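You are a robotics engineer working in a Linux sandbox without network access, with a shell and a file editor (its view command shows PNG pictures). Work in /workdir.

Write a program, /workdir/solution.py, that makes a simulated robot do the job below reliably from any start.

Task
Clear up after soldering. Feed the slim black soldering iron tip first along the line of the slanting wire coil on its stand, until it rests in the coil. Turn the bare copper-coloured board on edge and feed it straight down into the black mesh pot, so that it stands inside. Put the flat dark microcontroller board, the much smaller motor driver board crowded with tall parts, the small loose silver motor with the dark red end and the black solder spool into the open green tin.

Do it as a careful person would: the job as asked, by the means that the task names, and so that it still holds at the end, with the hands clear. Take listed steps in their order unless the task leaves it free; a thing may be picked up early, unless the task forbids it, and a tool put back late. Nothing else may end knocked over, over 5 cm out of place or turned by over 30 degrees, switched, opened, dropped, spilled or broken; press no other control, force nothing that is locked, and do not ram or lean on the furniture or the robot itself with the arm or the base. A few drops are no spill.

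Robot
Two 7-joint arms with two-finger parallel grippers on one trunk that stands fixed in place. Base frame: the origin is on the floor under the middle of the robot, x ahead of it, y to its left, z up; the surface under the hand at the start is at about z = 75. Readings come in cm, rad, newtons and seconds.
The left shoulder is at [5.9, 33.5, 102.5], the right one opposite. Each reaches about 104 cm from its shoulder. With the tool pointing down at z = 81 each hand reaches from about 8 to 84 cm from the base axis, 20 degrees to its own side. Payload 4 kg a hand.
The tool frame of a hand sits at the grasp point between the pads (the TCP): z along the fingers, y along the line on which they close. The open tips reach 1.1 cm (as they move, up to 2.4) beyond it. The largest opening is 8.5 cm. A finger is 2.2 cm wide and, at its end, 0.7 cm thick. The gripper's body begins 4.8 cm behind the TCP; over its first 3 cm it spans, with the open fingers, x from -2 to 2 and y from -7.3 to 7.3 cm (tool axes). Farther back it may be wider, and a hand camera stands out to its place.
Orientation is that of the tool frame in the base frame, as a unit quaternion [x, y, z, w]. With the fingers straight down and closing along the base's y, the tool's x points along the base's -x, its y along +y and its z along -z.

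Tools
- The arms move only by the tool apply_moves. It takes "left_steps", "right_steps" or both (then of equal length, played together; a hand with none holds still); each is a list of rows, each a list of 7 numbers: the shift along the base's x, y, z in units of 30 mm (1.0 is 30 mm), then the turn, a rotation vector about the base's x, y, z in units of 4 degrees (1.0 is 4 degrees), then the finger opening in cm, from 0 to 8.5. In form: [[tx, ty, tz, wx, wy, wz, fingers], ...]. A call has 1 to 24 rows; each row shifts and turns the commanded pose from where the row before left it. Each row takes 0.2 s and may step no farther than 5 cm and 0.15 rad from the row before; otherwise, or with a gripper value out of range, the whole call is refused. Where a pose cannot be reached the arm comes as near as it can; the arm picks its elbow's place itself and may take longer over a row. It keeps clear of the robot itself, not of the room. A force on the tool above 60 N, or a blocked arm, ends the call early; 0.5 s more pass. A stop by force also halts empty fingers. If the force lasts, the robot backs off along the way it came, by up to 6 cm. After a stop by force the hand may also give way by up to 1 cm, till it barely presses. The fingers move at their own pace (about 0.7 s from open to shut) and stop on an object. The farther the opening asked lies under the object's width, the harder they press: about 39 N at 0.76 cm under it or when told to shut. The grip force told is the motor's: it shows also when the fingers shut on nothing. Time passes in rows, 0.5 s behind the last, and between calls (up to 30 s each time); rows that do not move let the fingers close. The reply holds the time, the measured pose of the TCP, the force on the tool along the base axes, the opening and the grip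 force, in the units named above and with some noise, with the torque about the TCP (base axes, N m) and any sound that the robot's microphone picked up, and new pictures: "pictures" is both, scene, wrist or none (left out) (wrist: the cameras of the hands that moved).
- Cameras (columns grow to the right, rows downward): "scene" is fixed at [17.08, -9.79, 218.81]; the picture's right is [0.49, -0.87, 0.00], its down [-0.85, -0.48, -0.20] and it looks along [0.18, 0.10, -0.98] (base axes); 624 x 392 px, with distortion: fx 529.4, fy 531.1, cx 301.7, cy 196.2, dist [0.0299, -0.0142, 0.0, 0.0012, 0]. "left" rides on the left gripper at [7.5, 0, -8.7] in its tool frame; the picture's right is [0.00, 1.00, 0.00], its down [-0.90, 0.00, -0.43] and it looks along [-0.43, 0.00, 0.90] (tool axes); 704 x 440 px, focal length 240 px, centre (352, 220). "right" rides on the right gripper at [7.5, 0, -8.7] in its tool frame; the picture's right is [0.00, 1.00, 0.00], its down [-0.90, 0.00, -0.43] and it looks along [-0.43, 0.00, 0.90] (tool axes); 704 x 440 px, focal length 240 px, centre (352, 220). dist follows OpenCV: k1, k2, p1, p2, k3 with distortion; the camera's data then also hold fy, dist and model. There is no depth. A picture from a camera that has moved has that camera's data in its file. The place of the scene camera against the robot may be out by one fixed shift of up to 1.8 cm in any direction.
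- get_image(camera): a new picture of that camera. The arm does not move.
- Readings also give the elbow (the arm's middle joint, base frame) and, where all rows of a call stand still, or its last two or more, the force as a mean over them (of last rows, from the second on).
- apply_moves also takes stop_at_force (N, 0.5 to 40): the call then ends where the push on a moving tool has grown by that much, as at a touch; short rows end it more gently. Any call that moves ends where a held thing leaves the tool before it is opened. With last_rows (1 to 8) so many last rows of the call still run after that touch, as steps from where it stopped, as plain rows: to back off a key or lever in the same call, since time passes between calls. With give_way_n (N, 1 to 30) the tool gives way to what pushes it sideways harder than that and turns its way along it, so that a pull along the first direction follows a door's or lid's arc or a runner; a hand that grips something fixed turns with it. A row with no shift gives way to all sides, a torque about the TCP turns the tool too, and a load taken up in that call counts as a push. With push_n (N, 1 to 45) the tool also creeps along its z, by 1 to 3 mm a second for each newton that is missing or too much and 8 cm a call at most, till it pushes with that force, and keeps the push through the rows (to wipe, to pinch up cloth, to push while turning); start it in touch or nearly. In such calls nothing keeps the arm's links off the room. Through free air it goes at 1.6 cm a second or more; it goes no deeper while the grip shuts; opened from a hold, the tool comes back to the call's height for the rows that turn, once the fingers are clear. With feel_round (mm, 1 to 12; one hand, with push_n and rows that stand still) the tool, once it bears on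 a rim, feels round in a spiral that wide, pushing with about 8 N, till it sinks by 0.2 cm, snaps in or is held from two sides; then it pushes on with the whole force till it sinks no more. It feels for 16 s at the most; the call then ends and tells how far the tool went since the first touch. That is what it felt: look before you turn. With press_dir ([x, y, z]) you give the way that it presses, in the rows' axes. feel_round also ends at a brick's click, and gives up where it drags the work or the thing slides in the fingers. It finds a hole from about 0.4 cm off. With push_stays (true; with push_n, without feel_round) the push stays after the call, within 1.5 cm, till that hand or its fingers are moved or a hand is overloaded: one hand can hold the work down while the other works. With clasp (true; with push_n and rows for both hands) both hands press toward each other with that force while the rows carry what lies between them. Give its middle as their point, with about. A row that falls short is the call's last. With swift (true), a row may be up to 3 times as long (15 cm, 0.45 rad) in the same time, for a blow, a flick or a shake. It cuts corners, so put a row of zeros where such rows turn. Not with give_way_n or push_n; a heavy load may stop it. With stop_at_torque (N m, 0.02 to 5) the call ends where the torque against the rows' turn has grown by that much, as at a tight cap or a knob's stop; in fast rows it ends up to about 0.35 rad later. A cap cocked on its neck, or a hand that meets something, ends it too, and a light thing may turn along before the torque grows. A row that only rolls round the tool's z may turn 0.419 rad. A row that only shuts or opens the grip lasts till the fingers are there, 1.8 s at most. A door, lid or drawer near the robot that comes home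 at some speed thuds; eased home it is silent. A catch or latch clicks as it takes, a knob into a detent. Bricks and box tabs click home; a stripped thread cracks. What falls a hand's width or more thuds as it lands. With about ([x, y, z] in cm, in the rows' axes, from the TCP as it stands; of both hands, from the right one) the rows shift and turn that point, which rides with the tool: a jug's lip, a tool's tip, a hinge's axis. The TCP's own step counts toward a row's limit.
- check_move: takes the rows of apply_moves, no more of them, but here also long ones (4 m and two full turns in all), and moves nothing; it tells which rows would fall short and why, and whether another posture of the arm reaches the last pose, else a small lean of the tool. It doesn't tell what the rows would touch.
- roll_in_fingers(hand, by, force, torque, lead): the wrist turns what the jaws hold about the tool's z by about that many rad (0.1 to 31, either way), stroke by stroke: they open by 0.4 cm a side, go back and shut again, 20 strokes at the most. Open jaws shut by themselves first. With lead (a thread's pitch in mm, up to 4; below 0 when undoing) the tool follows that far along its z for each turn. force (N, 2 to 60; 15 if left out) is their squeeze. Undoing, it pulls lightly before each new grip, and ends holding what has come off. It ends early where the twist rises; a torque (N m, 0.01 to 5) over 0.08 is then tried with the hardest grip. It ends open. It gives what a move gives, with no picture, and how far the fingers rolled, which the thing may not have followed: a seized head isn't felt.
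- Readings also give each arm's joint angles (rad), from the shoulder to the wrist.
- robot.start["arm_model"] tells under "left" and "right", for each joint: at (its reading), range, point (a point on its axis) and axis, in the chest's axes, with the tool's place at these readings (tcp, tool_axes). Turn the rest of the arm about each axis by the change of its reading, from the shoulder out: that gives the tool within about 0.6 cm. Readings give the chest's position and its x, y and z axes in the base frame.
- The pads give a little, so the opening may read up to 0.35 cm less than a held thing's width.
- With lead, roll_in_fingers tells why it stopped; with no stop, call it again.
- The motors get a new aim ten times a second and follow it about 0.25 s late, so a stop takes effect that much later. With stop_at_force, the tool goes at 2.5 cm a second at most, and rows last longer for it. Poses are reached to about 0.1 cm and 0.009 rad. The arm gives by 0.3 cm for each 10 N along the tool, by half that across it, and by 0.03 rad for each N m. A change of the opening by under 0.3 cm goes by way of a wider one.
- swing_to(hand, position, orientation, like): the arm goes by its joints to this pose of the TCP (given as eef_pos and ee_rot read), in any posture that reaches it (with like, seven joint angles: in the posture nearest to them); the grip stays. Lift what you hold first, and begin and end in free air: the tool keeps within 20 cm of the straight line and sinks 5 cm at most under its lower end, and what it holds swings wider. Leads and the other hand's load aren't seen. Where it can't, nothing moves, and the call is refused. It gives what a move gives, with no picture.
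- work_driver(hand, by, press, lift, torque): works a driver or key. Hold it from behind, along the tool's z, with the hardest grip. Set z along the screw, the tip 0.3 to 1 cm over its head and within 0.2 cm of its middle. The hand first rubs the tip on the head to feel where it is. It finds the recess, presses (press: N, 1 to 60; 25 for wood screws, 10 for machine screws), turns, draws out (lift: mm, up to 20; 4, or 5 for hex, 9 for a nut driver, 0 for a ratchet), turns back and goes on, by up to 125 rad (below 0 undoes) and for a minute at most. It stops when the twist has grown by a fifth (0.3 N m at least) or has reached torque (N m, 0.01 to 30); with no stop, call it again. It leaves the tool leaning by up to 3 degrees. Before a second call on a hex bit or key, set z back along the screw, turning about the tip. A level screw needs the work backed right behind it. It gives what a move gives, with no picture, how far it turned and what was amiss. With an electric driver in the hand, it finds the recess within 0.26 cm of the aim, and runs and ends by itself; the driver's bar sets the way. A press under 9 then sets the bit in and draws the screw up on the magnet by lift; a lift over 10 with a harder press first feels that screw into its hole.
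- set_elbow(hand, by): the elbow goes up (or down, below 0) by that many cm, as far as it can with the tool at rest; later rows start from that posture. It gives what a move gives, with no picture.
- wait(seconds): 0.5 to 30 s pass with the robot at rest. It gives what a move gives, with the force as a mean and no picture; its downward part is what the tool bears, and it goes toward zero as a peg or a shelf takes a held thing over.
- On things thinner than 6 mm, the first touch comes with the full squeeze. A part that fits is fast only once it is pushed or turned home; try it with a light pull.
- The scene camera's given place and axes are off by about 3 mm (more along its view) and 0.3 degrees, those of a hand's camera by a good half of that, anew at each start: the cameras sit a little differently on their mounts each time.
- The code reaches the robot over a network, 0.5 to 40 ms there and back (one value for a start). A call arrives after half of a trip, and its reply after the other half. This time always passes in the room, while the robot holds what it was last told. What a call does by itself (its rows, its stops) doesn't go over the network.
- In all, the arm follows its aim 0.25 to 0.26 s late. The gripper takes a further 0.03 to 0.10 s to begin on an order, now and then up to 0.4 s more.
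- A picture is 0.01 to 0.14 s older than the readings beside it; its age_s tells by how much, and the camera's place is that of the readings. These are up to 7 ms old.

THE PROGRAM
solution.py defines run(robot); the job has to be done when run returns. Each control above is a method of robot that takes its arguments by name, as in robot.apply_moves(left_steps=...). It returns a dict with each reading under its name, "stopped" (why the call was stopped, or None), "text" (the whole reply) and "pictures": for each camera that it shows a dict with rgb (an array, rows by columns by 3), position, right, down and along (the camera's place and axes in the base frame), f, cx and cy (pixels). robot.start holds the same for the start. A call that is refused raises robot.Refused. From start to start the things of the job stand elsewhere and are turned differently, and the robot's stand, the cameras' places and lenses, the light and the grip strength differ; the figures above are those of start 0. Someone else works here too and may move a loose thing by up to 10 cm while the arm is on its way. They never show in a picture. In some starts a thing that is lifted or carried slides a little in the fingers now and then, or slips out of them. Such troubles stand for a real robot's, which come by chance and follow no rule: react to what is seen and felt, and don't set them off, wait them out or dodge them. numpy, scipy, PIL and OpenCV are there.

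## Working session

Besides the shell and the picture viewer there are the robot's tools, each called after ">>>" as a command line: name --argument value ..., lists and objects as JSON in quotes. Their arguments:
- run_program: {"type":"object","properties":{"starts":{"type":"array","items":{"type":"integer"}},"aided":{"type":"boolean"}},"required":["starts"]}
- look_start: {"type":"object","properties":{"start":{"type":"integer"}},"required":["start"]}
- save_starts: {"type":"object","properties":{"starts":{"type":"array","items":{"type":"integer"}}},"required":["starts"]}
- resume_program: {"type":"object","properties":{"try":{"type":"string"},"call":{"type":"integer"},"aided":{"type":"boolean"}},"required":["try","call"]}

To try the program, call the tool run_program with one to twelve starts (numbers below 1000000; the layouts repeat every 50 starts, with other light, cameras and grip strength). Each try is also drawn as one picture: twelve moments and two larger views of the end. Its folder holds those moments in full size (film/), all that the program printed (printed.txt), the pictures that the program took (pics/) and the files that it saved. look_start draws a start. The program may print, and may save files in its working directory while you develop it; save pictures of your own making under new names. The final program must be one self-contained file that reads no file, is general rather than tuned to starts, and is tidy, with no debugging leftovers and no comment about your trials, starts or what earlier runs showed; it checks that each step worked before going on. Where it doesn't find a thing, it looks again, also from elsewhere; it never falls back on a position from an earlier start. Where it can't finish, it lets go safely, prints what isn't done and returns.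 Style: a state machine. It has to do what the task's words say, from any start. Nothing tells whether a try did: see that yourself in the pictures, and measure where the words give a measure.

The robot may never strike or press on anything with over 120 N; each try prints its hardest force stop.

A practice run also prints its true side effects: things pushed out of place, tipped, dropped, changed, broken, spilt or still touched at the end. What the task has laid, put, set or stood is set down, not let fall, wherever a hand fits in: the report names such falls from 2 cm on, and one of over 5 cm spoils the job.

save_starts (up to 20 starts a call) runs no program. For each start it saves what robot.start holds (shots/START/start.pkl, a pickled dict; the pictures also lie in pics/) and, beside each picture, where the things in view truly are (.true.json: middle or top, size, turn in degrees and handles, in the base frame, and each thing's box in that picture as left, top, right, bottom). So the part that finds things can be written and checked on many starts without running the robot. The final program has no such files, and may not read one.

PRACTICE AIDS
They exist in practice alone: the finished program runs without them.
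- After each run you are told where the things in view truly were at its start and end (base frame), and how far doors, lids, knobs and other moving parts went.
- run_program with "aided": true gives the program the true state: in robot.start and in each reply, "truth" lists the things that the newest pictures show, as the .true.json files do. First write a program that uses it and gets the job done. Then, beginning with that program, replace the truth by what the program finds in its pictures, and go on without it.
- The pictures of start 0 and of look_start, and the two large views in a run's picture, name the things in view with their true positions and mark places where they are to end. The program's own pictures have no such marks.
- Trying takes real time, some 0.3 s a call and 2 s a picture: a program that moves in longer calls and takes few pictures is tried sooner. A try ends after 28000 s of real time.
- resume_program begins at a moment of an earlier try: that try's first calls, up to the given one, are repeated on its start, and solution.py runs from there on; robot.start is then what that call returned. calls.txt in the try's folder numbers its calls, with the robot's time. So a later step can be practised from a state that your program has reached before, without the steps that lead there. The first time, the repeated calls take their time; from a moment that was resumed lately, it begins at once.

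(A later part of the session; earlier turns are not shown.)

```bash
cd /workdir; cat src/a_head.py src/d_arm.py
```

```text
"""Clears the bench after soldering.

The iron is fed into the coil of its stand, the copper board is stood in the mesh pot, and the
controller, the driver board, the motor and the spool are set into the tin. Everything is found
with the two hand cameras. Lengths are in cm, in the base frame; angles are in degrees unless
a name says otherwise.
"""
import functools
import heapq
import itertools
from dataclasses import dataclass, field, replace

import cv2
import numpy as np
from scipy import ndimage
from scipy.optimize import least_squares, minimize
from scipy.sparse.csgraph import connected_components
from scipy.spatial import cKDTree
from scipy.spatial.transform import Rotation

BENCH = 75.0                                    # height of the bench top
WORK_AREA = (28.0, -68.0, 92.0, 68.0)           # x0, y0, x1, y1 of all that the hands can reach
UP = np.array([0.0, 0.0, 1.0])


# ---------------------------------------------------------------- geometry

def unit(v):
    v = np.asarray(v, float)
    return v / np.linalg.norm(v)


def wrap(angle, period=360.0):
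    return (angle + period / 2) % period - period / 2


def turn(axis, angle):
    """Rotation matrix for a turn about an axis."""
    return cv2.Rodrigues(unit(axis) * np.radians(angle))[0]


def heading(angle):
    return np.array([np.cos(np.radians(angle)), np.sin(np.radians(angle)), 0.0])


def bearing(v):
    return float(np.degrees(np.arctan2(v[1], v[0])))


def ramp(x, low, high):
    return np.minimum(np.maximum((x - low) / (high - low), 0), 1)


def cheapest_first(options, surcharge):
    """Yields (cost, option) by rising cost, and works out the dear part of a cost only where it matters.

    The options come as (cost, option), by rising cost; those with no finite cost are left out.
    """
    judged = []
    for count, (cost, option) in enumerate(options):
        while judged and judged[0][0] <= cost:
            yield heapq.heappop(judged)[::2]
        if np.isfinite(cost):
            heapq.heappush(judged, (cost + surcharge(option), count, option))
    yield from (entry[::2] for entry in sorted(judged) if np.isfinite(entry[0]))


def by_cost(options):
    return sorted((option for option in options if np.isfinite(option[0])), key=lambda option: option[0])


@dataclass(frozen=True)
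class Pose:
    p: np.ndarray
    R: np.ndarray = field(default_factory=lambda: np.eye(3))

    def __matmul__(self, other):
        return Pose(self.p + self.R @ other.p, self.R @ other.R)

    def inverse(self):
        return Pose(-self.R.T @ self.p, self.R.T)

    def apply(self, points):
        return np.asarray(points, float) @ self.R.T + self.p

    def local(self, points):
        return (np.asarray(points, float) - self.p) @ self.R

    def shifted(self, by):
        return Pose(self.p + by, self.R)

    def back(self, distance):
        """The pose drawn back along its own z."""
        return self.shifted(-distance * self.R[:, 2])

    def gap(self, other):
        """Distance and angle to another pose."""
        angle = np.arccos(min(1.0, max(-1.0, (np.sum(self.R * other.R) - 1) / 2)))
        return float(np.linalg.norm(self.p - other.p)), float(np.degrees(angle))

    @property
    def yaw(self):
        return bearing(self.R[:, 0])


def standing(x, y, yaw, z=BENCH):
    """Pose of a thing that rests on a level surface."""
    return Pose(np.array([x, y, z], float), turn(UP, yaw))


def pointing_down(azimuth, pitch=0.0, roll=0.0):
    """Tool axes with the camera side toward `azimuth`; a positive pitch tips the fingers that way."""
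    level = np.column_stack([heading(azimuth), heading(azimuth - 90), -UP])
    return level @ turn([0, 1, 0], pitch) @ turn([1, 0, 0], roll)


# ---------------------------------------------------------------- the hands

class Trouble(Exception):
    """A step went wrong and has to be taken up again."""


class Dropped(Trouble):
    def __init__(self, match):
        super().__init__(f'the {match.model.name} left the fingers')
        self.match = match


def swing_and_azimuth(R):
    """Splits tool axes into the lean from straight down (a rotation vector) and the turn about the vertical."""
    size = np.hypot(R[0, 2], R[1, 2])
    swing = np.array([R[1, 2], -R[0, 2], 0.0]) * np.arctan2(size, -R[2, 2]) / max(size, 1e-9)
    return swing, bearing(cv2.Rodrigues(-swing)[0] @ R[:, 0])


class Hand:
    """One arm with its gripper and camera."""

    def __init__(self, robot, side, readings):
        self.robot, self.side, self.readings = robot, side, readings
        self.sign = 1 if side == 'left' else -1
        self.shoulder = np.array([5.9, 33.5 * self.sign, 102.5])
        self.home = Pose(np.array([40.0, 42.0 * self.sign, 106.0]), pointing_down(0))
        self.usual_posture = list(readings[f'{side}_joint angles'])
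        self.aim = 8.5                          # the opening last asked for
        self.load = None
        self.mount = Pose(np.zeros(3))
        self.bench_colour = np.full(3, 40.0)

    @property
    def pose(self):
        return Pose(np.array(self.readings[f'{self.side}_eef_pos'], float),
                    Rotation.from_quat(self.readings[f'{self.side}_ee_rot']).as_matrix())

    @property
    def width(self):
        return float(np.clip(self.readings[f'{self.side}_grip_width'], 0, 8.5))

    @property
    def wound_up(self):
        """Whether the shoulder has turned round toward its stop."""
        return abs(self.readings[f'{self.side}_joint angles'][0]) > (2.6 if self.load else 1.9)

    def outward(self, pose):
        """From the shoulder to the wrist."""
        return pose.back(31).p - self.shoulder

    def azimuth(self, pose):
        """The camera side's azimuth, counted so that it never passes the wrist's stop."""
        arm = bearing(self.outward(pose))
        return arm + wrap(swing_and_azimuth(pose.R)[1] - arm)

    def strain(self, pose):
        """How near a pose lies to the arm's limits; infinite beyond them."""
        arm = self.outward(pose)
        span = np.linalg.norm(arm)
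        twist = abs(self.azimuth(pose) - bearing(arm))
        if not 25 < span < 71.5 or twist > 150:
            return np.inf
        dip = np.degrees(np.arccos((span ** 2 + 31.4 ** 2 - 42.1 ** 2) / (2 * span * 31.4)))
        forearm = turn([-arm[1], arm[0], 0], dip) @ arm / span
        bend = np.degrees(np.arccos(np.clip(forearm @ pose.R[:, 2], -1, 1)))
        if bend > 110:
            return np.inf
        return float(ramp(span, 65, 71.5) + ramp(twist, 90, 150) + ramp(bend, 95, 110) + ramp(bend, 20, 0))

    def between(self, a, b, step, angle, eased=False):
        """Poses from a to b, no farther apart than this step and angle."""
        swings = [swing_and_azimuth(pose.R)[0] for pose in (a, b)]
        first, last = self.azimuth(a), self.azimuth(b)
        total = np.degrees(np.linalg.norm(swings[1] - swings[0])) + abs(last - first)
        count = max(np.linalg.norm(b.p - a.p) / step, total / angle, 1e-3)
        shares = np.linspace(0, 1, int(np.ceil(count * (1.5 if eased else 1))) + 1)[1:]
        if eased:
            shares = shares ** 2 * (3 - 2 * shares)
        return [Pose(a.p + (b.p - a.p) * t, cv2.Rodrigues(swings[0] * (1 - t) + swings[1] * t)[0]
                     @ pointing_down(first + (last - first) * t)) for t in shares]

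    def rows(self, poses):
        chain = [self.pose, *poses]
        return [[*map(float, (b.p - a.p) / 3), *map(float, np.degrees(Rotation.from_matrix(b.R @ a.R.T).as_rotvec()) / 4),
                 float(self.aim)] for a, b in zip(chain, chain[1:])]

    def can_follow(self, waypoints):
        """Asks the robot whether the arm gets through these poses."""
        try:
            reply = self.robot.check_move(**{f'{self.side}_steps': self.rows(self.path(waypoints, 40, 50)[:24])})
        except self.robot.Refused:
            return False
        return not reply.get(f'{self.side} hand would fall short')

    def play(self, rows, guard=None):
        """Plays rows; tells whether the guard force ended them."""
        for first in range(0, len(rows), 24):
            options = {'stop_at_force': guard} if guard else {}
            reply = self.robot.apply_moves(**{f'{self.side}_steps': rows[first:first + 24]}, **options)
            self.readings.update(reply)
            stopped = reply['stopped'] or ''
            emptied = 'held thing left' in stopped
            if self.load and (emptied or self.width < self.aim + min(0.2, self.load.width / 2)):
                load, self.load = self.load, None
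                raise Dropped(Match(load.model, self.pose @ load.pose, 0.0))
            if self.load and self.width < self.load.width - 0.55:
                self.load = replace(self.load, width=self.width)
                raise Trouble(f'the {self.load.model.name} has turned in the fingers')
            if emptied:
                break
            if stopped and guard:
                return True
            if stopped:
                raise Trouble(f'the {self.side} arm was stopped')
        return False

    def path(self, waypoints, step, angle, eased=False):
        chain = [self.pose, *waypoints]
        return [pose for a, b in zip(chain, chain[1:]) for pose in self.between(a, b, step, angle, eased)]

    def move(self, *waypoints):
        """Goes through free air."""
        step, angle = (3.0, 7.0) if self.load else (4.5, 8.0)
        self.play(self.rows(self.path(waypoints, step, angle, eased=True)))
        distance, angle = self.pose.gap(waypoints[-1])
        if distance > 1.2 or angle > 5:
            raise Trouble(f'the {self.side} arm fell short')

    def swing(self, goal):
        """Goes by the joints into the arm's usual posture."""
        self.readings.update(self.robot.swing_to(hand=self.side, position=goal.p.tolist(), like=self.usual_posture,
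                                                 orientation=Rotation.from_matrix(goal.R).as_quat().tolist()))

    def settle(self, goal, tolerance=0.08):
        """Takes out the small error that a move leaves."""
        for _ in range(3):
            distance, angle = self.pose.gap(goal)
            if distance > tolerance or angle > 5 * tolerance:
                self.play(self.rows([*self.between(self.pose, goal, 1.0, 3.0), goal]))

    def glide(self, *waypoints, step=1.2):
        """Goes gently, close by other things."""
        self.play(self.rows(self.path(waypoints, step, 4.0, eased=True)))

    def creep(self, *waypoints, step, guard):
        """Goes slowly and stops at a touch; tells whether it did."""
        return self.play(self.rows([*self.path(waypoints, step, 2.0), waypoints[-1]]), guard)

    def fingers(self, opening):
        self.aim = float(np.clip(opening, 0, 8.5))
        self.play(self.rows([self.pose] * 3))

    def let_go(self, spare):
        self.load = None
        self.fingers(self.width + spare)

    def look(self):
        picture = self.robot.get_image(camera=self.side)['pictures'][self.side]
        return View(picture, self.mount, self.bench_colour, self.width, self.load)
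```

```bash
cd /workdir; cat src/e_world.py
```

```text
# ---------------------------------------------------------------- what is known, and planning

PARTS = ('controller', 'spool', 'driver', 'motor')          # what goes into the tin, the largest first
HOVER = 10.0                                    # a grasp begins this far back along the fingers
CARRY = BENCH + 6.3                             # height of a carried thing's underside
RELEASE = 0.6                                   # how far the fingers open to let a thing go
BEFORE_COIL = (-2.15, 3.05, 0.0)                # ahead, rise and tilt of the iron, see coil_pose
SEATED = (1.8, -2.4, 3.0)
SLOTS = {'controller': (-5.0, 1.0), 'spool': (5.8, 0.0), 'driver': (1.6, 3.4), 'motor': (1.4, -3.2)}        # in the tin's frame


def model_of(name):
    return next(model for model in MODELS if model.name == name)


def crowding(room):
    """What it costs to pass something this closely."""
    return np.where(room < 0.1, np.inf, 2.5 * np.maximum(0.0, 1.3 - room) ** 2)


def coil_pose(stand, ahead, rise, tilt, side=0.0, roll=0.0):
    """The iron with its shoulder this far ahead of, above and beside the coil's mouth, and flatter than the coil by `tilt`."""
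    top = turn(COIL_AXIS, roll) @ np.cross(COIL_AXIS, [0, 1, 0])
    R = turn([0, 1, 0], tilt) @ np.column_stack([-COIL_AXIS, np.cross(top, -COIL_AXIS), top])
    return stand @ Pose(COIL_MOUTH + (-ahead, side, rise) - R @ SHOULDER, R)


def leaning_board(pot, azimuth, foot):
    """The board in the pot with its foot this far off the middle, leaning on the wall on that side."""
    reach = np.sqrt(POT_RADIUS ** 2 - 2.5 ** 2)
    lean = np.arcsin((reach - np.clip(foot, -reach, reach)) / 6.6)
    up, across = heading(azimuth) * np.sin(lean) + UP * np.cos(lean), heading(azimuth + 90)
    middle = np.array([*pot.p[:2], POT_FLOOR]) + foot * heading(azimuth) + 3.3 * up
    return Pose(middle, np.column_stack([across, up, np.cross(across, up)]))


def pot_poses(pot, load, azimuth, side):
    """The hand's way with the board: over the pot, down in it, the foot set off the middle, and the top tipped to the wall."""
    upright = pointing_down(azimuth)
    toward = side * upright[:, 1]
    foot = np.array([np.clip(load.pose.p[0], -0.4, 0.4), 0, load.pose.apply(corners(bounds(load.model)))[:, 2].max()])

    def hand(point, offset, z, lean):
        R = turn(np.cross(toward, UP), lean) @ upright
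        return Pose(np.array([*pot.p[:2], z]) + offset * toward - R @ point, R)

    return (hand(foot, 0.2, POT_RIM + 1.5, 0), hand(foot, 0.2, POT_FLOOR + 2.5, 0), hand(foot, 1.0, POT_FLOOR + 0.8, 4.5),
            hand([0, 0, tip_reach(0.8)], 1.75, POT_FLOOR + 6.15, 13.5))


def load_of(match, grasp):
    return Load(match.model, grasp.tool.inverse(), grasp.width)


class World:
    """Where the things are thought to be, and what the hands can do among them."""

    def __init__(self):
        self.things = {}                        # name -> Match
        self.clutter = np.zeros((0, 3))         # points on everything else that rises from the bench
        self.litter = np.zeros((0, 2))          # and on the outlines of all else that lies on it
        self.free_spots = np.zeros((0, 2))      # bare places on the bench
        self.fallen = set()                     # names of the things that may have tumbled
        self.failed = []                        # (hand, tool pose) of grasps that came to nothing

    def obstacles(self, without=(), extra=()):
        return Obstacles([m for name, m in self.things.items() if name not in without] + list(extra), self.clutter)

    def in_tin(self, point):
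        tin = self.things.get('tin')
        return bool(tin) and bool(np.all(abs(tin.pose.local(point)[:2]) < np.array(tin.model.size[:2]) / 2 - 0.5))

    def floor_at(self, name, point):
        return TIN_FLOOR if name != 'tin' and self.in_tin(point) else BENCH

    def seated_iron(self):
        return Match(model_of('iron'), coil_pose(self.things['stand'].pose, *SEATED), 1.0)

    def unclaimed(self, name):
        """Tells the places that no other small thing takes up."""
        def allowed(xs, ys):
            free = np.ones(xs.shape, bool)
            for other, match in self.things.items():
                if other != name and other in (*PARTS, 'stand') and name in PARTS:
                    free &= np.hypot(xs - match.pose.p[0], ys - match.pose.p[1]) > 0.45 * min(match.model.size[:2]) + 0.8
            return free
        return allowed

    def matches(self, name, evidence, floor, count, within=lambda xs, ys: True):
        """Matches for a thing in each of its resting positions; a tumbled one counts only where the bench was bare."""
        unclaimed = self.unclaimed(name)
        for model in MODELS:
            if model.name == name and (name in self.fallen or not model.tumbled):
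                found = evidence.search(model, floor, count, lambda xs, ys: unclaimed(xs, ys) & within(xs, ys))
                yield from (m for m in found if not model.tumbled or np.sum(np.hypot(*(self.litter - m.pose.p[:2]).T) < 2.5) < 40)

    def candidates(self, name, evidence, count):
        """The likely places of a thing, the likeliest first; clutter and the fringes of the work area are less likely."""
        def odds(match):
            return match.odds * min(1, match.seen / 0.8)

        def doubt(match):
            x, y, _ = match.pose.p
            cluttered = np.sum(np.linalg.norm(self.clutter - match.pose.p, axis=1) < 5) > 40
            return 0.4 * max(ramp(x, 74, 88), ramp(abs(y), 58, 68), cluttered)

        likely = [match for match in self.matches(name, evidence, BENCH, count) if odds(match) > 0.5]
        return sorted(likely, key=lambda match: -odds(match) * (1 - doubt(match)))[:count]

    def spot(self, name, views, around, radius):
        """The best match for a thing within this radius."""
        half = radius + model_of(name).radius + 1.5
        evidence = Evidence(views, (*(around[:2] - half), *(around[:2] + half)), 14 if radius < 5 else 8)
        rough = self.matches(name, evidence, self.floor_at(name, around), 1, lambda xs, ys: np.hypot(xs - around[0], ys - around[1]) < radius)
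        found = [evidence.polish(m.model, *m.pose.p[:2], m.pose.yaw, self.floor_at(name, m.pose.p), thorough=True) for m in rough]
        return max((m for m in found if m.seen > 0.45), key=lambda m: (m.sure and not m.model.tumbled, m.odds), default=None)

    def covered(self, place, views):
        """Whether something lies on this place of the tin's floor."""
        evidence = Evidence(views, (*(place[:2] - 3), *(place[:2] + 3)), 8)
        plane, points = evidence.plane(TIN_FLOOR + 1), place[:2] + circle(0.8)
        return evidence.grid.sample(plane['green'], points).mean() < 0.6 * evidence.grid.sample(plane['seen'], points).mean()

    def update(self, match):
        """Takes a new sighting; tells how far the thing is from where it was thought to be."""
        old = self.things.get(match.model.name)
        if old is None or old.model is not match.model:
            self.things[match.model.name] = match
            return np.inf
        turned = wrap(match.pose.yaw - old.pose.yaw, match.model.period) if match.model.period else 0.0
        pose = standing(*match.pose.p[:2], old.pose.yaw + turned, match.pose.p[2])
        self.things[match.model.name] = replace(match, pose=pose)
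        return float(np.linalg.norm(pose.p - old.pose.p) + abs(np.radians(turned)) * max(match.model.size) / 2)

    def map_clutter(self, views, evidence):
        """Notes what else is on the bench, and where it is bare."""
        cloud = stereo_points(views)
        plane = evidence.plane(BENCH + 0.3)
        rows, cols = np.nonzero(np.hypot(plane['edge'], plane['edge45']) > 0.45)
        litter = np.column_stack([evidence.grid.xs[cols], evidence.grid.ys[rows], np.full(len(rows), BENCH)])
        for match in self.things.values():
            cloud = cloud[solid_distance(match.model, match.pose.local(cloud)) > 2.0]
            litter = litter[solid_distance(match.model, match.pose.local(litter)) > 2.0]
        hull = cv2.convexHull(np.array([m.pose.p[:2] for m in self.things.values()], np.float32))

        def inset(points):
            return np.array([cv2.pointPolygonTest(hull, point, True) for point in points[:, :2].tolist()])

        tree = cKDTree(cloud)
        bodies = connected_components(tree.sparse_distance_matrix(tree, 1.5, output_type='coo_matrix'))[1]
        solid = (tree.query_ball_point(cloud, 3.0, return_length=True) > 20) & (np.bincount(bodies)[bodies] > 120)
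        aloft = (cloud[:, 2] > BENCH + 5) & (inset(cloud) < -12)
        propellers = [m.pose.apply(SURFACES[m.model]) for m in evidence.search(model_of('propeller'), count=2) if m.sure]
        self.clutter = np.vstack([cloud[solid | aloft], *propellers])
        self.litter = litter[:, :2]
        spots = np.mgrid[36.0:72:2, -30:45:2].reshape(2, -1).T
        bare = cKDTree(self.litter).query_ball_point(spots, 4.5, return_length=True) < 12
        self.free_spots = spots[bare & (inset(spots) > 1.0)]

    def route(self, hand, goal):
        """Waypoints that bring the hand to the goal clear of everything, or None."""
        start, obstacles = hand.pose, self.obstacles()
        opening = hand.load.width if hand.load else max(hand.width, hand.aim)
        ends = [(pose, obstacles.room(pose, opening, hand.load) - 0.1) for pose in (start, goal)]
        floor = min(BENCH + 4, *(lowest_point(pose, opening, hand.load) for pose in (start, goal))) - 0.4

        def passable(pose, margin):
            needed = min(margin, *(room + 0.2 * (pose.gap(end) @ np.array([1, 0.15])) for end, room in ends))
            return lowest_point(pose, opening, hand.load) > floor and obstacles.room(pose, opening, hand.load) >= needed

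        def at(pose, z):
            return pose.shifted((z - pose.p[2]) * UP)

        top = max(start.p[2], goal.p[2])
        detours = [[], [Pose(start.p, goal.R)], [Pose(goal.p, start.R)]]
        for z in top + np.array([0.0, 3, 6, 10, 15]):
            detours += [[at(start, z)], [at(goal, z)], [at(start, z), at(goal, z)]]
        for x, y, z in itertools.product((42, 52), hand.sign * np.array([8, 20, 34]), (top, top + 5, top + 11)):
            hub = np.array([x, y, z], float)
            detours += [[Pose(hub, start.R)], [Pose(hub, goal.R)], [Pose(hub, start.R), Pose(hub, goal.R)],
                        [start.back(6), Pose(hub, start.R), Pose(hub, goal.R), goal.back(6)]]

        def effort(vias):
            chain = [start, *vias, goal]
            rise = max(pose.p[2] for pose in chain) - top
            return sum(a.gap(b)[0] + 1 for a, b in zip(chain, chain[1:])) + (3 * rise if hand.load else 0)

        detours = sorted((v for v in detours if all(np.isfinite(hand.strain(pose)) for pose in v)), key=effort)
        checks = 0
        for margin, vias in itertools.product((2.0, 0.9), detours):
            chain = [start, *vias, goal]
            if all(passable(pose, margin) for a, b in zip(chain, chain[1:]) for pose in hand.between(a, b, 1.2, 5)):
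                if hand.can_follow(chain[1:]):
                    return chain[1:]
                checks += 1
                if checks > 10:
                    break
        return None

    def look_poses(self, hand, point, distance, azimuth):
        """Poses that put a point in the clear part of the picture, the best first."""
        obstacles, options = self.obstacles(), []
        asides = (0.45, -0.45) if hand.load else (0,)
        for offset, pitch, extra, aside in itertools.product((0, 25, -25, 50, -50, 90, -90), (0, 15, -15, 30, 45), (0, 5, 12), asides):
            R = pointing_down(azimuth + offset, pitch)
            pose = Pose(point - R @ (CAMERA.p + (distance + extra) * unit([-0.16, aside, 1])), R)
            options.append((abs(offset) / 50 + abs(pitch) / 25 + extra / 6 + hand.strain(pose), pose))
        return (pose for _, pose in by_cost(options)
                if obstacles.room(pose, 8.5, hand.load) > 2.0 and lowest_point(pose, 0.0, hand.load) > CARRY - 0.1)

    @staticmethod
    def lift(obstacles, tool, load, height):
        """The roomier way to raise a thing by this much: straight up or along the fingers."""
        ways = [UP, tool.R[:, 2] / tool.R[2, 2]]
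        rooms = [min(obstacles.room(tool.shifted(way * h), load.width, load) for h in np.linspace(1, height, 4)) for way in ways]
        return tool.shifted(ways[int(rooms[1] > rooms[0] + 0.2)] * height)

    def picks(self, hands, match, obstacles):
        """The ways in which these hands can take a thing, as (cost, (hand, grasp)), the best first."""
        def strain(way):
            hand, grasp = way
            tool = match.pose @ grasp.tool
            failures = sum(other is hand and tool.gap(pose) @ np.array([1, 0.1]) < 2.2 for other, pose in self.failed)
            return hand.strain(tool) + hand.strain(tool.back(HOVER)) + (0.5 if hand.side == 'right' else 0) + failures

        def tightness(way):
            tool, opening = match.pose @ way[1].tool, way[1].opening
            cost = crowding(obstacles.room(tool.back(HOVER), opening) - 0.7)
            return cost + crowding(min(obstacles.room(tool.back(d), opening) for d in (0, 1.5, 3, 6)))

        ways = by_cost((grasp.cost, (hand, grasp)) for hand in hands for grasp in grasps_of(match.model))
        return cheapest_first(cheapest_first(ways, strain), tightness)

    @staticmethod
    def place_cost(hand, load, place, obstacles):
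        """What it takes to lower a load straight down to this place and open the fingers."""
        tool = place @ load.pose.inverse()
        cost = hand.strain(tool) + hand.strain(tool.back(HOVER))
        if np.isinf(cost):
            return cost
        rooms = [obstacles.room(tool.shifted(h * UP), min(load.width + RELEASE, 8.5), load) for h in (0, 2, 4, 6)]
        return cost + 0.1 * crowding(min(rooms))

    def tin_places(self, hand, load):
        """The free places in the tin for a load, as (cost, pose), the best first."""
        tin, obstacles = self.things['tin'].pose, self.obstacles(without=[load.model.name])
        grid, levels = Grid(-24, -22, 24, 22, 5), np.arange(0, 9, 0.25)
        gaps = obstacles.gaps(tin, grid, levels)
        spots = np.mgrid[-6.4:6.5:0.2, -4.4:4.5:0.2].reshape(2, -1).T
        detours = 0.7 * np.linalg.norm(spots - SLOTS[load.model.name], axis=1)
        for name in PARTS[:PARTS.index(load.model.name)]:
            if name not in self.things or not self.in_tin(self.things[name].pose.p):
                detours += np.maximum(5 - np.linalg.norm(spots - SLOTS[name], axis=1), 0)
        spots, detours = spots[np.argsort(detours)], np.sort(detours)
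        strides = np.array([1, grid.shape[1], grid.shape[0] * grid.shape[1]])
        starts = np.round((spots - grid.origin) * grid.per_cm).astype(int) @ strides[:2]
        body = np.vstack([SURFACES[load.model], load.pose.local(finger_points(round(min(load.width + RELEASE, 8.5), 1)))])
        options = []
        for rise, yaw in itertools.product((0, 1.5), range(0, 360, 15 if load.model.round else 45)):
            if rise and not yaw and options:
                break
            lying = standing(0, 0, yaw, TIN_FLOOR - BENCH + rise)
            cells = np.floor(lying.apply(body) * (grid.per_cm, grid.per_cm, 4) + (0.5, 0.5, 0)).astype(int)
            offsets = np.unique(cells[(cells[:, 2] >= 0) & (cells[:, 2] < len(levels))] @ strides)
            open_spots = np.flatnonzero(gaps.ravel()[starts[:, None] + offsets[::12]].min(axis=1) > 0.1)[:600]
            rooms = gaps.ravel()[starts[open_spots, None] + offsets].min(axis=1)
            costs = detours[open_spots] + 0.4 * crowding(rooms) + 2 * rise
            options += by_cost((costs[k], tin @ lying.shifted([*spots[open_spots[k]], 0])) for k in np.argsort(costs)[:3])
        return cheapest_first(by_cost(options), lambda place: self.place_cost(hand, load, place, obstacles))

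    def bench_places(self, hand, load, near):
        """Bare places on the bench for a load, well away from the other things, the best first."""
        name = load.model.name
        obstacles = self.obstacles(without=[name], extra=[self.seated_iron()] if name != 'iron' and 'stand' in self.things else [])
        gaps = cKDTree(obstacles.points[obstacles.points[:, 2] < BENCH + 14, :2]).query(self.free_spots)[0]
        gaps = gaps - np.hypot(*load.model.size[:2]) / 2
        ranks = np.linalg.norm(self.free_spots - near[:2], axis=1) / 10 + np.maximum(4 - gaps, 0)
        for k in np.argsort(ranks):
            if gaps[k] > -1.5:
                places = [standing(*self.free_spots[k], yaw) for yaw in range(0, 360, 30)]
                turns = by_cost((hand.pose.gap(place @ load.pose.inverse())[1] / 180, place) for place in places)
                options = cheapest_first(turns, lambda place: 3 * self.place_cost(hand, load, place, obstacles))
                yield from (place for cost, place in itertools.islice(options, 6) if cost < 3.5)

    def feed_cost(self, hand, load, roll):
        """What it takes to feed the iron into the coil, with the hand rolled about the coil's line."""
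        obstacles, stand = self.obstacles(without=['iron', 'stand']), self.things['stand'].pose
        tools = [coil_pose(stand, *key, roll=roll) @ load.pose.inverse()
                 for key in ((2.6, -2.4, 2), (1.1, -0.4, 9), (-0.9, 1.2, 9), (-2.9, 4.1, 0))]
        room = min(obstacles.room(tool, 2.4, load) for tool in [*tools, tools[0].back(4)])
        return abs(roll) / 25 + crowding(room) + sum(hand.strain(tool) for tool in tools) / 2

    def meetings(self, giver, taker, overlap):
        """Both hands' poses for passing the board, the best first."""
        obstacles, options = self.obstacles(), []
        for spot, z, swing in itertools.product(self.free_spots[::2], BENCH + np.array([6.5, 9, 12, 16]), (0, 20, -20)):
            give, take = hand_over_poses(np.array([*spot, z]), swing, giver.load, overlap)
            strain = giver.strain(give) + giver.strain(give.back(6)) + taker.strain(take) + taker.strain(take.back(7))
            options.append(((z - BENCH) / 3 + abs(swing) / 40 + give.gap(giver.pose)[0] / 30 + strain, (give, take)))
        return ((give, take) for _, (give, take) in by_cost(options)
                if lowest_point(give, 6.5, giver.load) > BENCH + 1.5
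                and min(obstacles.room(give.back(d), 6.5, giver.load) for d in (0, 6)) > 2.5
                and min(obstacles.room(take.back(d), 2.0) for d in (0, 7)) > 2.5)

    def pot_ways(self, hand):
        """The ways to stand the board in the pot, as (azimuth, side), the best first."""
        obstacles, options = self.obstacles(without=['pot']), []
        for way in itertools.product(range(-120, 151, 15), (1, -1)):
            poses = pot_poses(self.things['pot'].pose, hand.load, *way)
            room = min(obstacles.room(pose, 0.8) for pose in poses)
            options.append((abs(way[0]) / 90 + sum(map(hand.strain, poses)) / 2 + float(crowding(room - 0.5)), way))
        return (way for _, way in by_cost(options))


def hand_over_poses(centre, swing, load, overlap):
    """Both hands' poses with the board between them, its free end raised toward the right."""
    board = load.pose
    end = -np.sign(board.R[:, 1] @ -UP)         # the end that points away from the giving hand's wrist
    toward = turn(UP, swing) @ np.array([0, -np.cos(np.radians(40)), np.sin(np.radians(40))])
    across = unit(np.cross(end * toward, UP))
    R = np.column_stack([across, end * toward, np.cross(across, end * toward)])
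    giver = Pose(centre, R) @ board.inverse()
    return giver, taking_pose(giver @ board, end, overlap)


def taking_pose(board, end, overlap):
    """The pose that takes one end of the board by its faces."""
    z = -end * board.R[:, 1]
    x = board.R[:, 0] * np.sign(board.R[0, 0])
    return Pose(board.apply([0, 0, 0.08]) - z * (3.3 - overlap + tip_reach(0.16)), np.column_stack([x, np.cross(z, x), z]))
```

```bash
cd /workdir; sed -n 1,330p src/f_job.py
```

```text
# ---------------------------------------------------------------- the job

STEPS = ('iron', 'board', *PARTS)
GOALS = {'iron': 'stand', 'board': 'pot', **dict.fromkeys(PARTS, 'tin')}
TRIES = 9                                       # setbacks after which a step is given up
OVERLAP = 1.2                                   # how far the pads reach over the board's faces
SURVEY_ROWS = ((45, 116, 12, (49, 38, 27, 16, 5)),          # camera x, z, pitch and the stops in y
               (56, 116, 14, (0.5, 10.5, 21.5, 32.5, 43.5, 53)),
               (64, 119, 22, (49, 38, 27, 16, 5)))


class Job:
    """The state machine: each state is a method that does its part and returns the next state."""

    def __init__(self, robot):
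        readings = dict(robot.start)
        self.robot = robot
        self.hands = self.left, self.right = Hand(robot, 'left', readings), Hand(robot, 'right', readings)
        self.world = World()
        self.done = set()
        self.setbacks = dict.fromkeys(('survey', *STEPS), 0)
        self.step = 'survey'                    # the step that is under way
        self.subject = None                     # the thing that is being moved for it
        self.hand = self.left                   # the hand that moves it
        self.roll = 0.0                         # of the left hand about the coil's line
        self.lost = None                        # where a thing was when it left the fingers
        self.set_aside = set()
        self.reviews = 0

    def run(self, state=None):
        state = state or self.survey
        while state:
            try:
                state = state()
            except (Trouble, self.robot.Refused) as trouble:
                print(f'{self.step}: {trouble}')
                self.setbacks[self.step] += 1
                if isinstance(trouble, Dropped):
                    self.lost = trouble.match
                state = self.recover if self.setbacks[self.step] < TRIES + 4 else self.finish

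    # ------------------------------------------------------------ moving and looking

    def travel(self, hand, goal):
        self.first_reached(hand, [goal])

    def first_reached(self, hand, options, goal_of=lambda option: option):
        """Goes to the goal of the first option to which there is a clear way, and returns that option."""
        if hand.wound_up:
            self.unwind(hand)
        for option in itertools.islice(options, 6):
            route = self.world.route(hand, goal_of(option))
            if route:
                hand.move(*route)
                return option
        raise Trouble(f'no clear way for the {hand.side} hand')

    def unwind(self, hand):
        """Brings the arm back into its usual posture, high above everything."""
        high = Pose(np.array([46.0, np.clip(hand.pose.p[1], -36, 36), 116.0]), pointing_down(0))
        for goal in (high, Pose(high.p, pointing_down(hand.azimuth(hand.pose))), hand.pose.shifted((116 - hand.pose.p[2]) * UP)):
            route = self.world.route(hand, goal)
            if route:
                hand.move(*route)
                hand.swing(high)
                return

    def park(self, hand):
        if hand.pose.gap(hand.home)[0] > 2:
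            self.travel(hand, hand.home)

    def begin(self, hand):
        """Gives the bench to one hand."""
        self.park(self.right if hand is self.left else self.left)
        self.hand = hand

    def nearer_hand(self, point):
        return self.left if point[1] > -12 else self.right

    def look_at(self, hand, point, distance, azimuth):
        self.first_reached(hand, self.world.look_poses(hand, point, distance, azimuth))
        return hand.look()

    def inspect(self, hand, match, azimuths=()):
        """Close pictures of the place where a thing should be."""
        rise, distance = {'tin': (2, 25), 'pot': (9.8, 18), 'iron': (0, 22)}.get(match.model.name, (1, 20))
        point = np.array([*match.pose.p[:2], BENCH + rise])
        return [self.look_at(hand, point, distance, azimuth) for azimuth in [*azimuths] or [hand.azimuth(hand.pose)]]

    def scan(self, hand, stops):
        """Pictures from high above, where nothing is in the way."""
        views = []
        for x, y, z, pitch in stops:
            R = pointing_down(0, pitch)
            pose = Pose(np.array([x, y, z], float) - R @ CAMERA.p, R)
            if views:
                hand.move(pose)
            else:
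                self.travel(hand, pose)
            views.append(hand.look())
        return views

    def scan_bench(self):
        views = {}
        for hand in self.hands:
            self.begin(hand)
            views[hand] = self.scan(hand, [(x, y * hand.sign, z, pitch) for x, z, pitch, ys in SURVEY_ROWS for y in ys])
        return views

    def verify(self, name, candidates, hand=None):
        """Goes through the likely places of a thing, and looks closely at each until it is found."""
        for candidate in candidates:
            looker = hand or self.nearer_hand(candidate.pose.p)
            self.begin(looker)
            if any(self.world.look_poses(looker, candidate.pose.p, 20, 0)):
                match = self.world.spot(name, self.inspect(looker, candidate, (-35, 35)), candidate.pose.p, 3)
                if match and match.sure:
                    self.world.things[name] = match
                    return True
        return False

    def seek(self, name, around, hand):
        """Looks for a thing that isn't where it was: round that place, then over the whole bench."""
        x, y = np.clip(around[0], 48, 62), np.clip(around[1] * hand.sign, -4, 42) * hand.sign
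        self.begin(hand)
        views = self.scan(hand, [(x - 4, y - 8, 116, 12), (x - 4, y + 8, 116, 12), (x + 2, y, 117, 20)])
        area = (*np.maximum(around[:2] - 25, WORK_AREA[:2]), *np.minimum(around[:2] + 25, WORK_AREA[2:]))
        if not self.verify(name, self.world.candidates(name, Evidence(views, area, 6), 4), hand if hand.load else None):
            self.seek_everywhere(name)

    def seek_everywhere(self, name):
        if any(hand.load for hand in self.hands):
            raise Trouble(f'the {name} is not where it was')
        evidence = Evidence(sum(self.scan_bench().values(), []), WORK_AREA, 6)
        if not self.verify(name, self.world.candidates(name, evidence, 4)):
            self.setbacks[self.step] += 2
            raise Trouble(f'the {name} is not to be found')

    def sighted(self, name, views):
        """Finds a thing again in new pictures; tells how far it is from where it was thought to be, or None."""
        known = self.world.things[name]
        for radius in (2.5, 14):
            match = self.world.spot(name, views, known.pose.p, radius)
            if match and match.odds >= (0.85 if match.model is known.model and match.pose.gap(known.pose)[0] < 0.5 else 1):
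                return self.world.update(match)
        return None

    def follow(self, hand, name, views):
        """Like sighted, but looks from elsewhere if the thing doesn't show in these pictures."""
        moved = self.sighted(name, views)
        if moved is None:
            self.withdraw(hand, 4)
            moved = self.sighted(name, self.inspect(hand, self.world.things[name], hand.azimuth(hand.pose) * 0.6 + np.array([-30, 30])))
        if moved is None:
            self.seek(name, self.world.things[name].pose.p, hand)
            self.begin(hand)
        return np.inf if moved is None else moved

    def stays(self, hand, name):
        """Whether a thing is still where it was; if it is, the hand too ends where it was."""
        here = hand.pose
        if self.follow(hand, name, [hand.look()]) > 0.8:
            return False
        if hand.pose.gap(here)[0] > 1:
            self.travel(hand, here.back(4))
            hand.move(here)
        return True

    def locate(self, hand, name, azimuths=()):
        """Looks closely at a thing until it is found where it was expected."""
        for _ in range(4):
            if self.follow(hand, name, self.inspect(hand, self.world.things[name], azimuths)) < 1.5:
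                return
        raise Trouble(f'the {name} is not to be pinned down')

    def in_place(self, name, view):
        """Whether a thing still shows where it was, if only in part."""
        match = self.world.things[name]
        again = refined(match, [view], 12)
        turned = np.radians(wrap(again.pose.yaw - match.pose.yaw)) * match.model.radius if match.model.period else 0
        return again.odds > 0.8 and np.hypot(again.pose.gap(match.pose)[0], turned) < 0.45

    def coil_shift(self, view):
        """How far the coil stands from where it is thought to be, or None if it doesn't show there."""
        coil = coil_pose(self.world.things['stand'].pose, 1.69, -2.42, 0)
        sight = Sight(view, coil.p)
        shift, score = sight.shift(COIL_MARKS, sight.facing(coil))
        return shift if score > 0.3 and abs(shift @ coil.R[:, 1]) < 0.7 and np.linalg.norm(shift) < 1.15 else None

    def iron_rests(self):
        """Looks whether the iron's handle stands out of the coil."""
        self.begin(self.left)
        for azimuth in (10, -40, 60):
            views = self.inspect(self.left, self.world.things['stand'], [azimuth])
            match = self.world.spot('stand', views, self.world.things['stand'].pose.p, 12)
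            if match and match.sure:
                self.world.update(match)
            seated = self.world.seated_iron()
            sight = Sight(views[0], seated.pose.p)
            if sight.shift(HANDLE_MARKS, sight.facing(seated.pose))[1] > 0.45:
                self.world.things['iron'] = seated
                return True
        return False

    def board_lean(self):
        """Looks into the pot; tells how far the board leans in it, or None if it isn't there."""
        self.begin(self.right)
        views = self.inspect(self.right, self.world.things['pot'], (-50, 10, 60))
        self.follow(self.right, 'pot', views)
        pot = self.world.things['pot'].pose
        sights = [Sight(view, pot.p + 4 * UP) for view in views]

        def score(v):
            return np.mean([sight.score(SHADED_BOARD_MARKS, leaning_board(pot, 20 * v[0], v[1])) for sight in sights])

        best, top = climb(score, np.array(max(itertools.product(np.arange(0, 18, 0.75), np.arange(-2.7, 2.7, 0.6)), key=score)), 0.2)
        return float(np.degrees(np.arccos(leaning_board(pot, 20 * best[0], best[1]).R[2, 1]))) if top > 0.2 else None

    def lie_in_tin(self, hand, names):
        """Looks into the tin; tells which of these things show in it."""
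        self.begin(hand)
        views = self.inspect(hand, self.world.things['tin'])
        before = self.world.things['tin'].pose
        if self.follow(hand, 'tin', views) > 1.5:
            moved = self.world.things['tin'].pose @ before.inverse()
            self.world.things |= {name: replace(self.world.things[name], pose=moved @ self.world.things[name].pose) for name in names}
            views = self.inspect(hand, self.world.things['tin'])
        shown = set()
        for name in names:
            place = self.world.things[name].pose.p
            match = self.world.spot(name, views, place, 3.5)
            if match and match.sure and self.world.in_tin(match.pose.p):
                self.world.update(match)
                shown.add(name)
            elif self.world.covered(place, views):
                shown.add(name)
        return shown

    # ------------------------------------------------------------ picking up and setting down

    def approach(self, hand, name, options):
        """Brings the hand just before a thing, for the best of the grasps that `options` yields; returns that grasp."""
        def hover(grasp):
            hand.aim = grasp.opening
            return (self.world.things[name].pose @ grasp.tool).back(HOVER)

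        self.begin(hand)
        for _ in range(4):
            grasp = self.first_reached(hand, options(), hover)
            if not self.stays(hand, name):
                continue
            tool = self.world.things[name].pose @ grasp.tool
            if not hand.can_follow([tool]):
                self.world.failed += [(hand, tool)] * 4
                continue
            hand.move(tool.back(4.5))
            if self.stays(hand, name):
                return grasp
        raise Trouble(f'the {name} does not stay put')

    def pick(self, hand, name, options, height):
        """Takes a thing and lifts it by this height."""
        grasp = self.approach(hand, name, options)
        match = self.world.things[name]
        tool = match.pose @ grasp.tool
        self.world.failed.append((hand, tool))
        hand.settle(tool.back(4.5))
        blocked = hand.creep(tool.back(0.7), step=0.5, guard=3.0)
        if not blocked:
            hand.settle(tool.back(0.7))
            hand.creep(tool.back(-0.4 if name == 'board' else 0), step=0.1, guard=2.0)
        if blocked or hand.pose.p[2] > tool.p[2] + 0.45:
            raise Trouble(f'the fingers met something beside the {name}')
        hand.fingers(grasp.width - grasp.slack - 0.8)
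        if abs(hand.width - grasp.width + 0.05) > grasp.slack:
            hand.fingers(grasp.opening)
            raise Trouble(f'the fingers missed the {name}')
        self.world.failed.pop()
        tool = hand.pose
        held = tool @ grasp.tool.inverse()
        offset = match.pose.p - held.p
        held = standing(*(held.p + offset - tool.R[:, 1] * (offset @ tool.R[:, 1]))[:2], held.yaw, match.pose.p[2])
        hand.load = Load(match.model, tool.inverse() @ held, hand.width)
        del self.world.things[name]
        hand.glide(self.world.lift(self.world.obstacles(), tool, hand.load, height), step=1.0)

    def set_down(self, hand, place):
        """Lowers the load onto a place from above it, lets go and draws back."""
        load = hand.load
        tool = place @ load.pose.inverse()
        hand.settle(tool.shifted((hand.pose.p[2] - tool.p[2]) * UP))
        if not hand.creep(tool.shifted(1.0 * UP), step=0.5, guard=2.5):
            hand.creep(tool.shifted((BENCH - 0.6 - place.p[2]) * UP), step=0.15, guard=2.0)
        if hand.pose.p[2] > tool.p[2] + 1.5:
            raise Trouble(f'the {load.model.name} met something on its way down')
        hand.let_go(RELEASE)
        self.world.things[load.model.name] = Match(load.model, place, 1.0)
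        self.withdraw(hand, HOVER)

    def withdraw(self, hand, distance):
        """Takes the hand out from among the things, along the fingers or straight up."""
        obstacles, tool = self.world.obstacles(), hand.pose
        ways = [-tool.R[:, 2], UP]
        rooms = [sum(min(obstacles.room(tool.shifted(way * d), hand.width, hand.load), 1) for d in np.linspace(0.5, distance, 10))
                 - 5 * np.isinf(hand.strain(tool.shifted(way * distance))) for way in ways]
        hand.glide(tool.shifted(ways[int(rooms[1] > rooms[0] + 0.3)] * distance), step=1.5)

    @staticmethod
    def above(hand, place):
        return (place @ hand.load.pose.inverse()).shifted((CARRY - place.p[2]) * UP)

    def put_down(self, hand, places):
        """Sets the load on the first of these places on the bench that can be reached."""
        self.begin(hand)
        self.set_down(hand, self.first_reached(hand, places, lambda place: self.above(hand, place)))

    def lower_and_leave(self, hand):
        """Lowers the load just as it is held until it bears on something, and lets go of it."""
        hand.creep(hand.pose.shifted((BENCH - 0.5 - lowest_point(hand.pose, hand.width, hand.load)) * UP), step=0.3, guard=2.0)
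        self.lost = Match(hand.load.model, hand.pose @ hand.load.pose, 0.0)
        hand.let_go(1.2)
        self.withdraw(hand, HOVER)

    # ------------------------------------------------------------ ways to do each step

    def ways(self, name, hands):
        """The ways to take a thing on to its goal, as (cost, (hand, grasp)), the best first."""
        world, match, judged = self.world, self.world.things[name], {}
```

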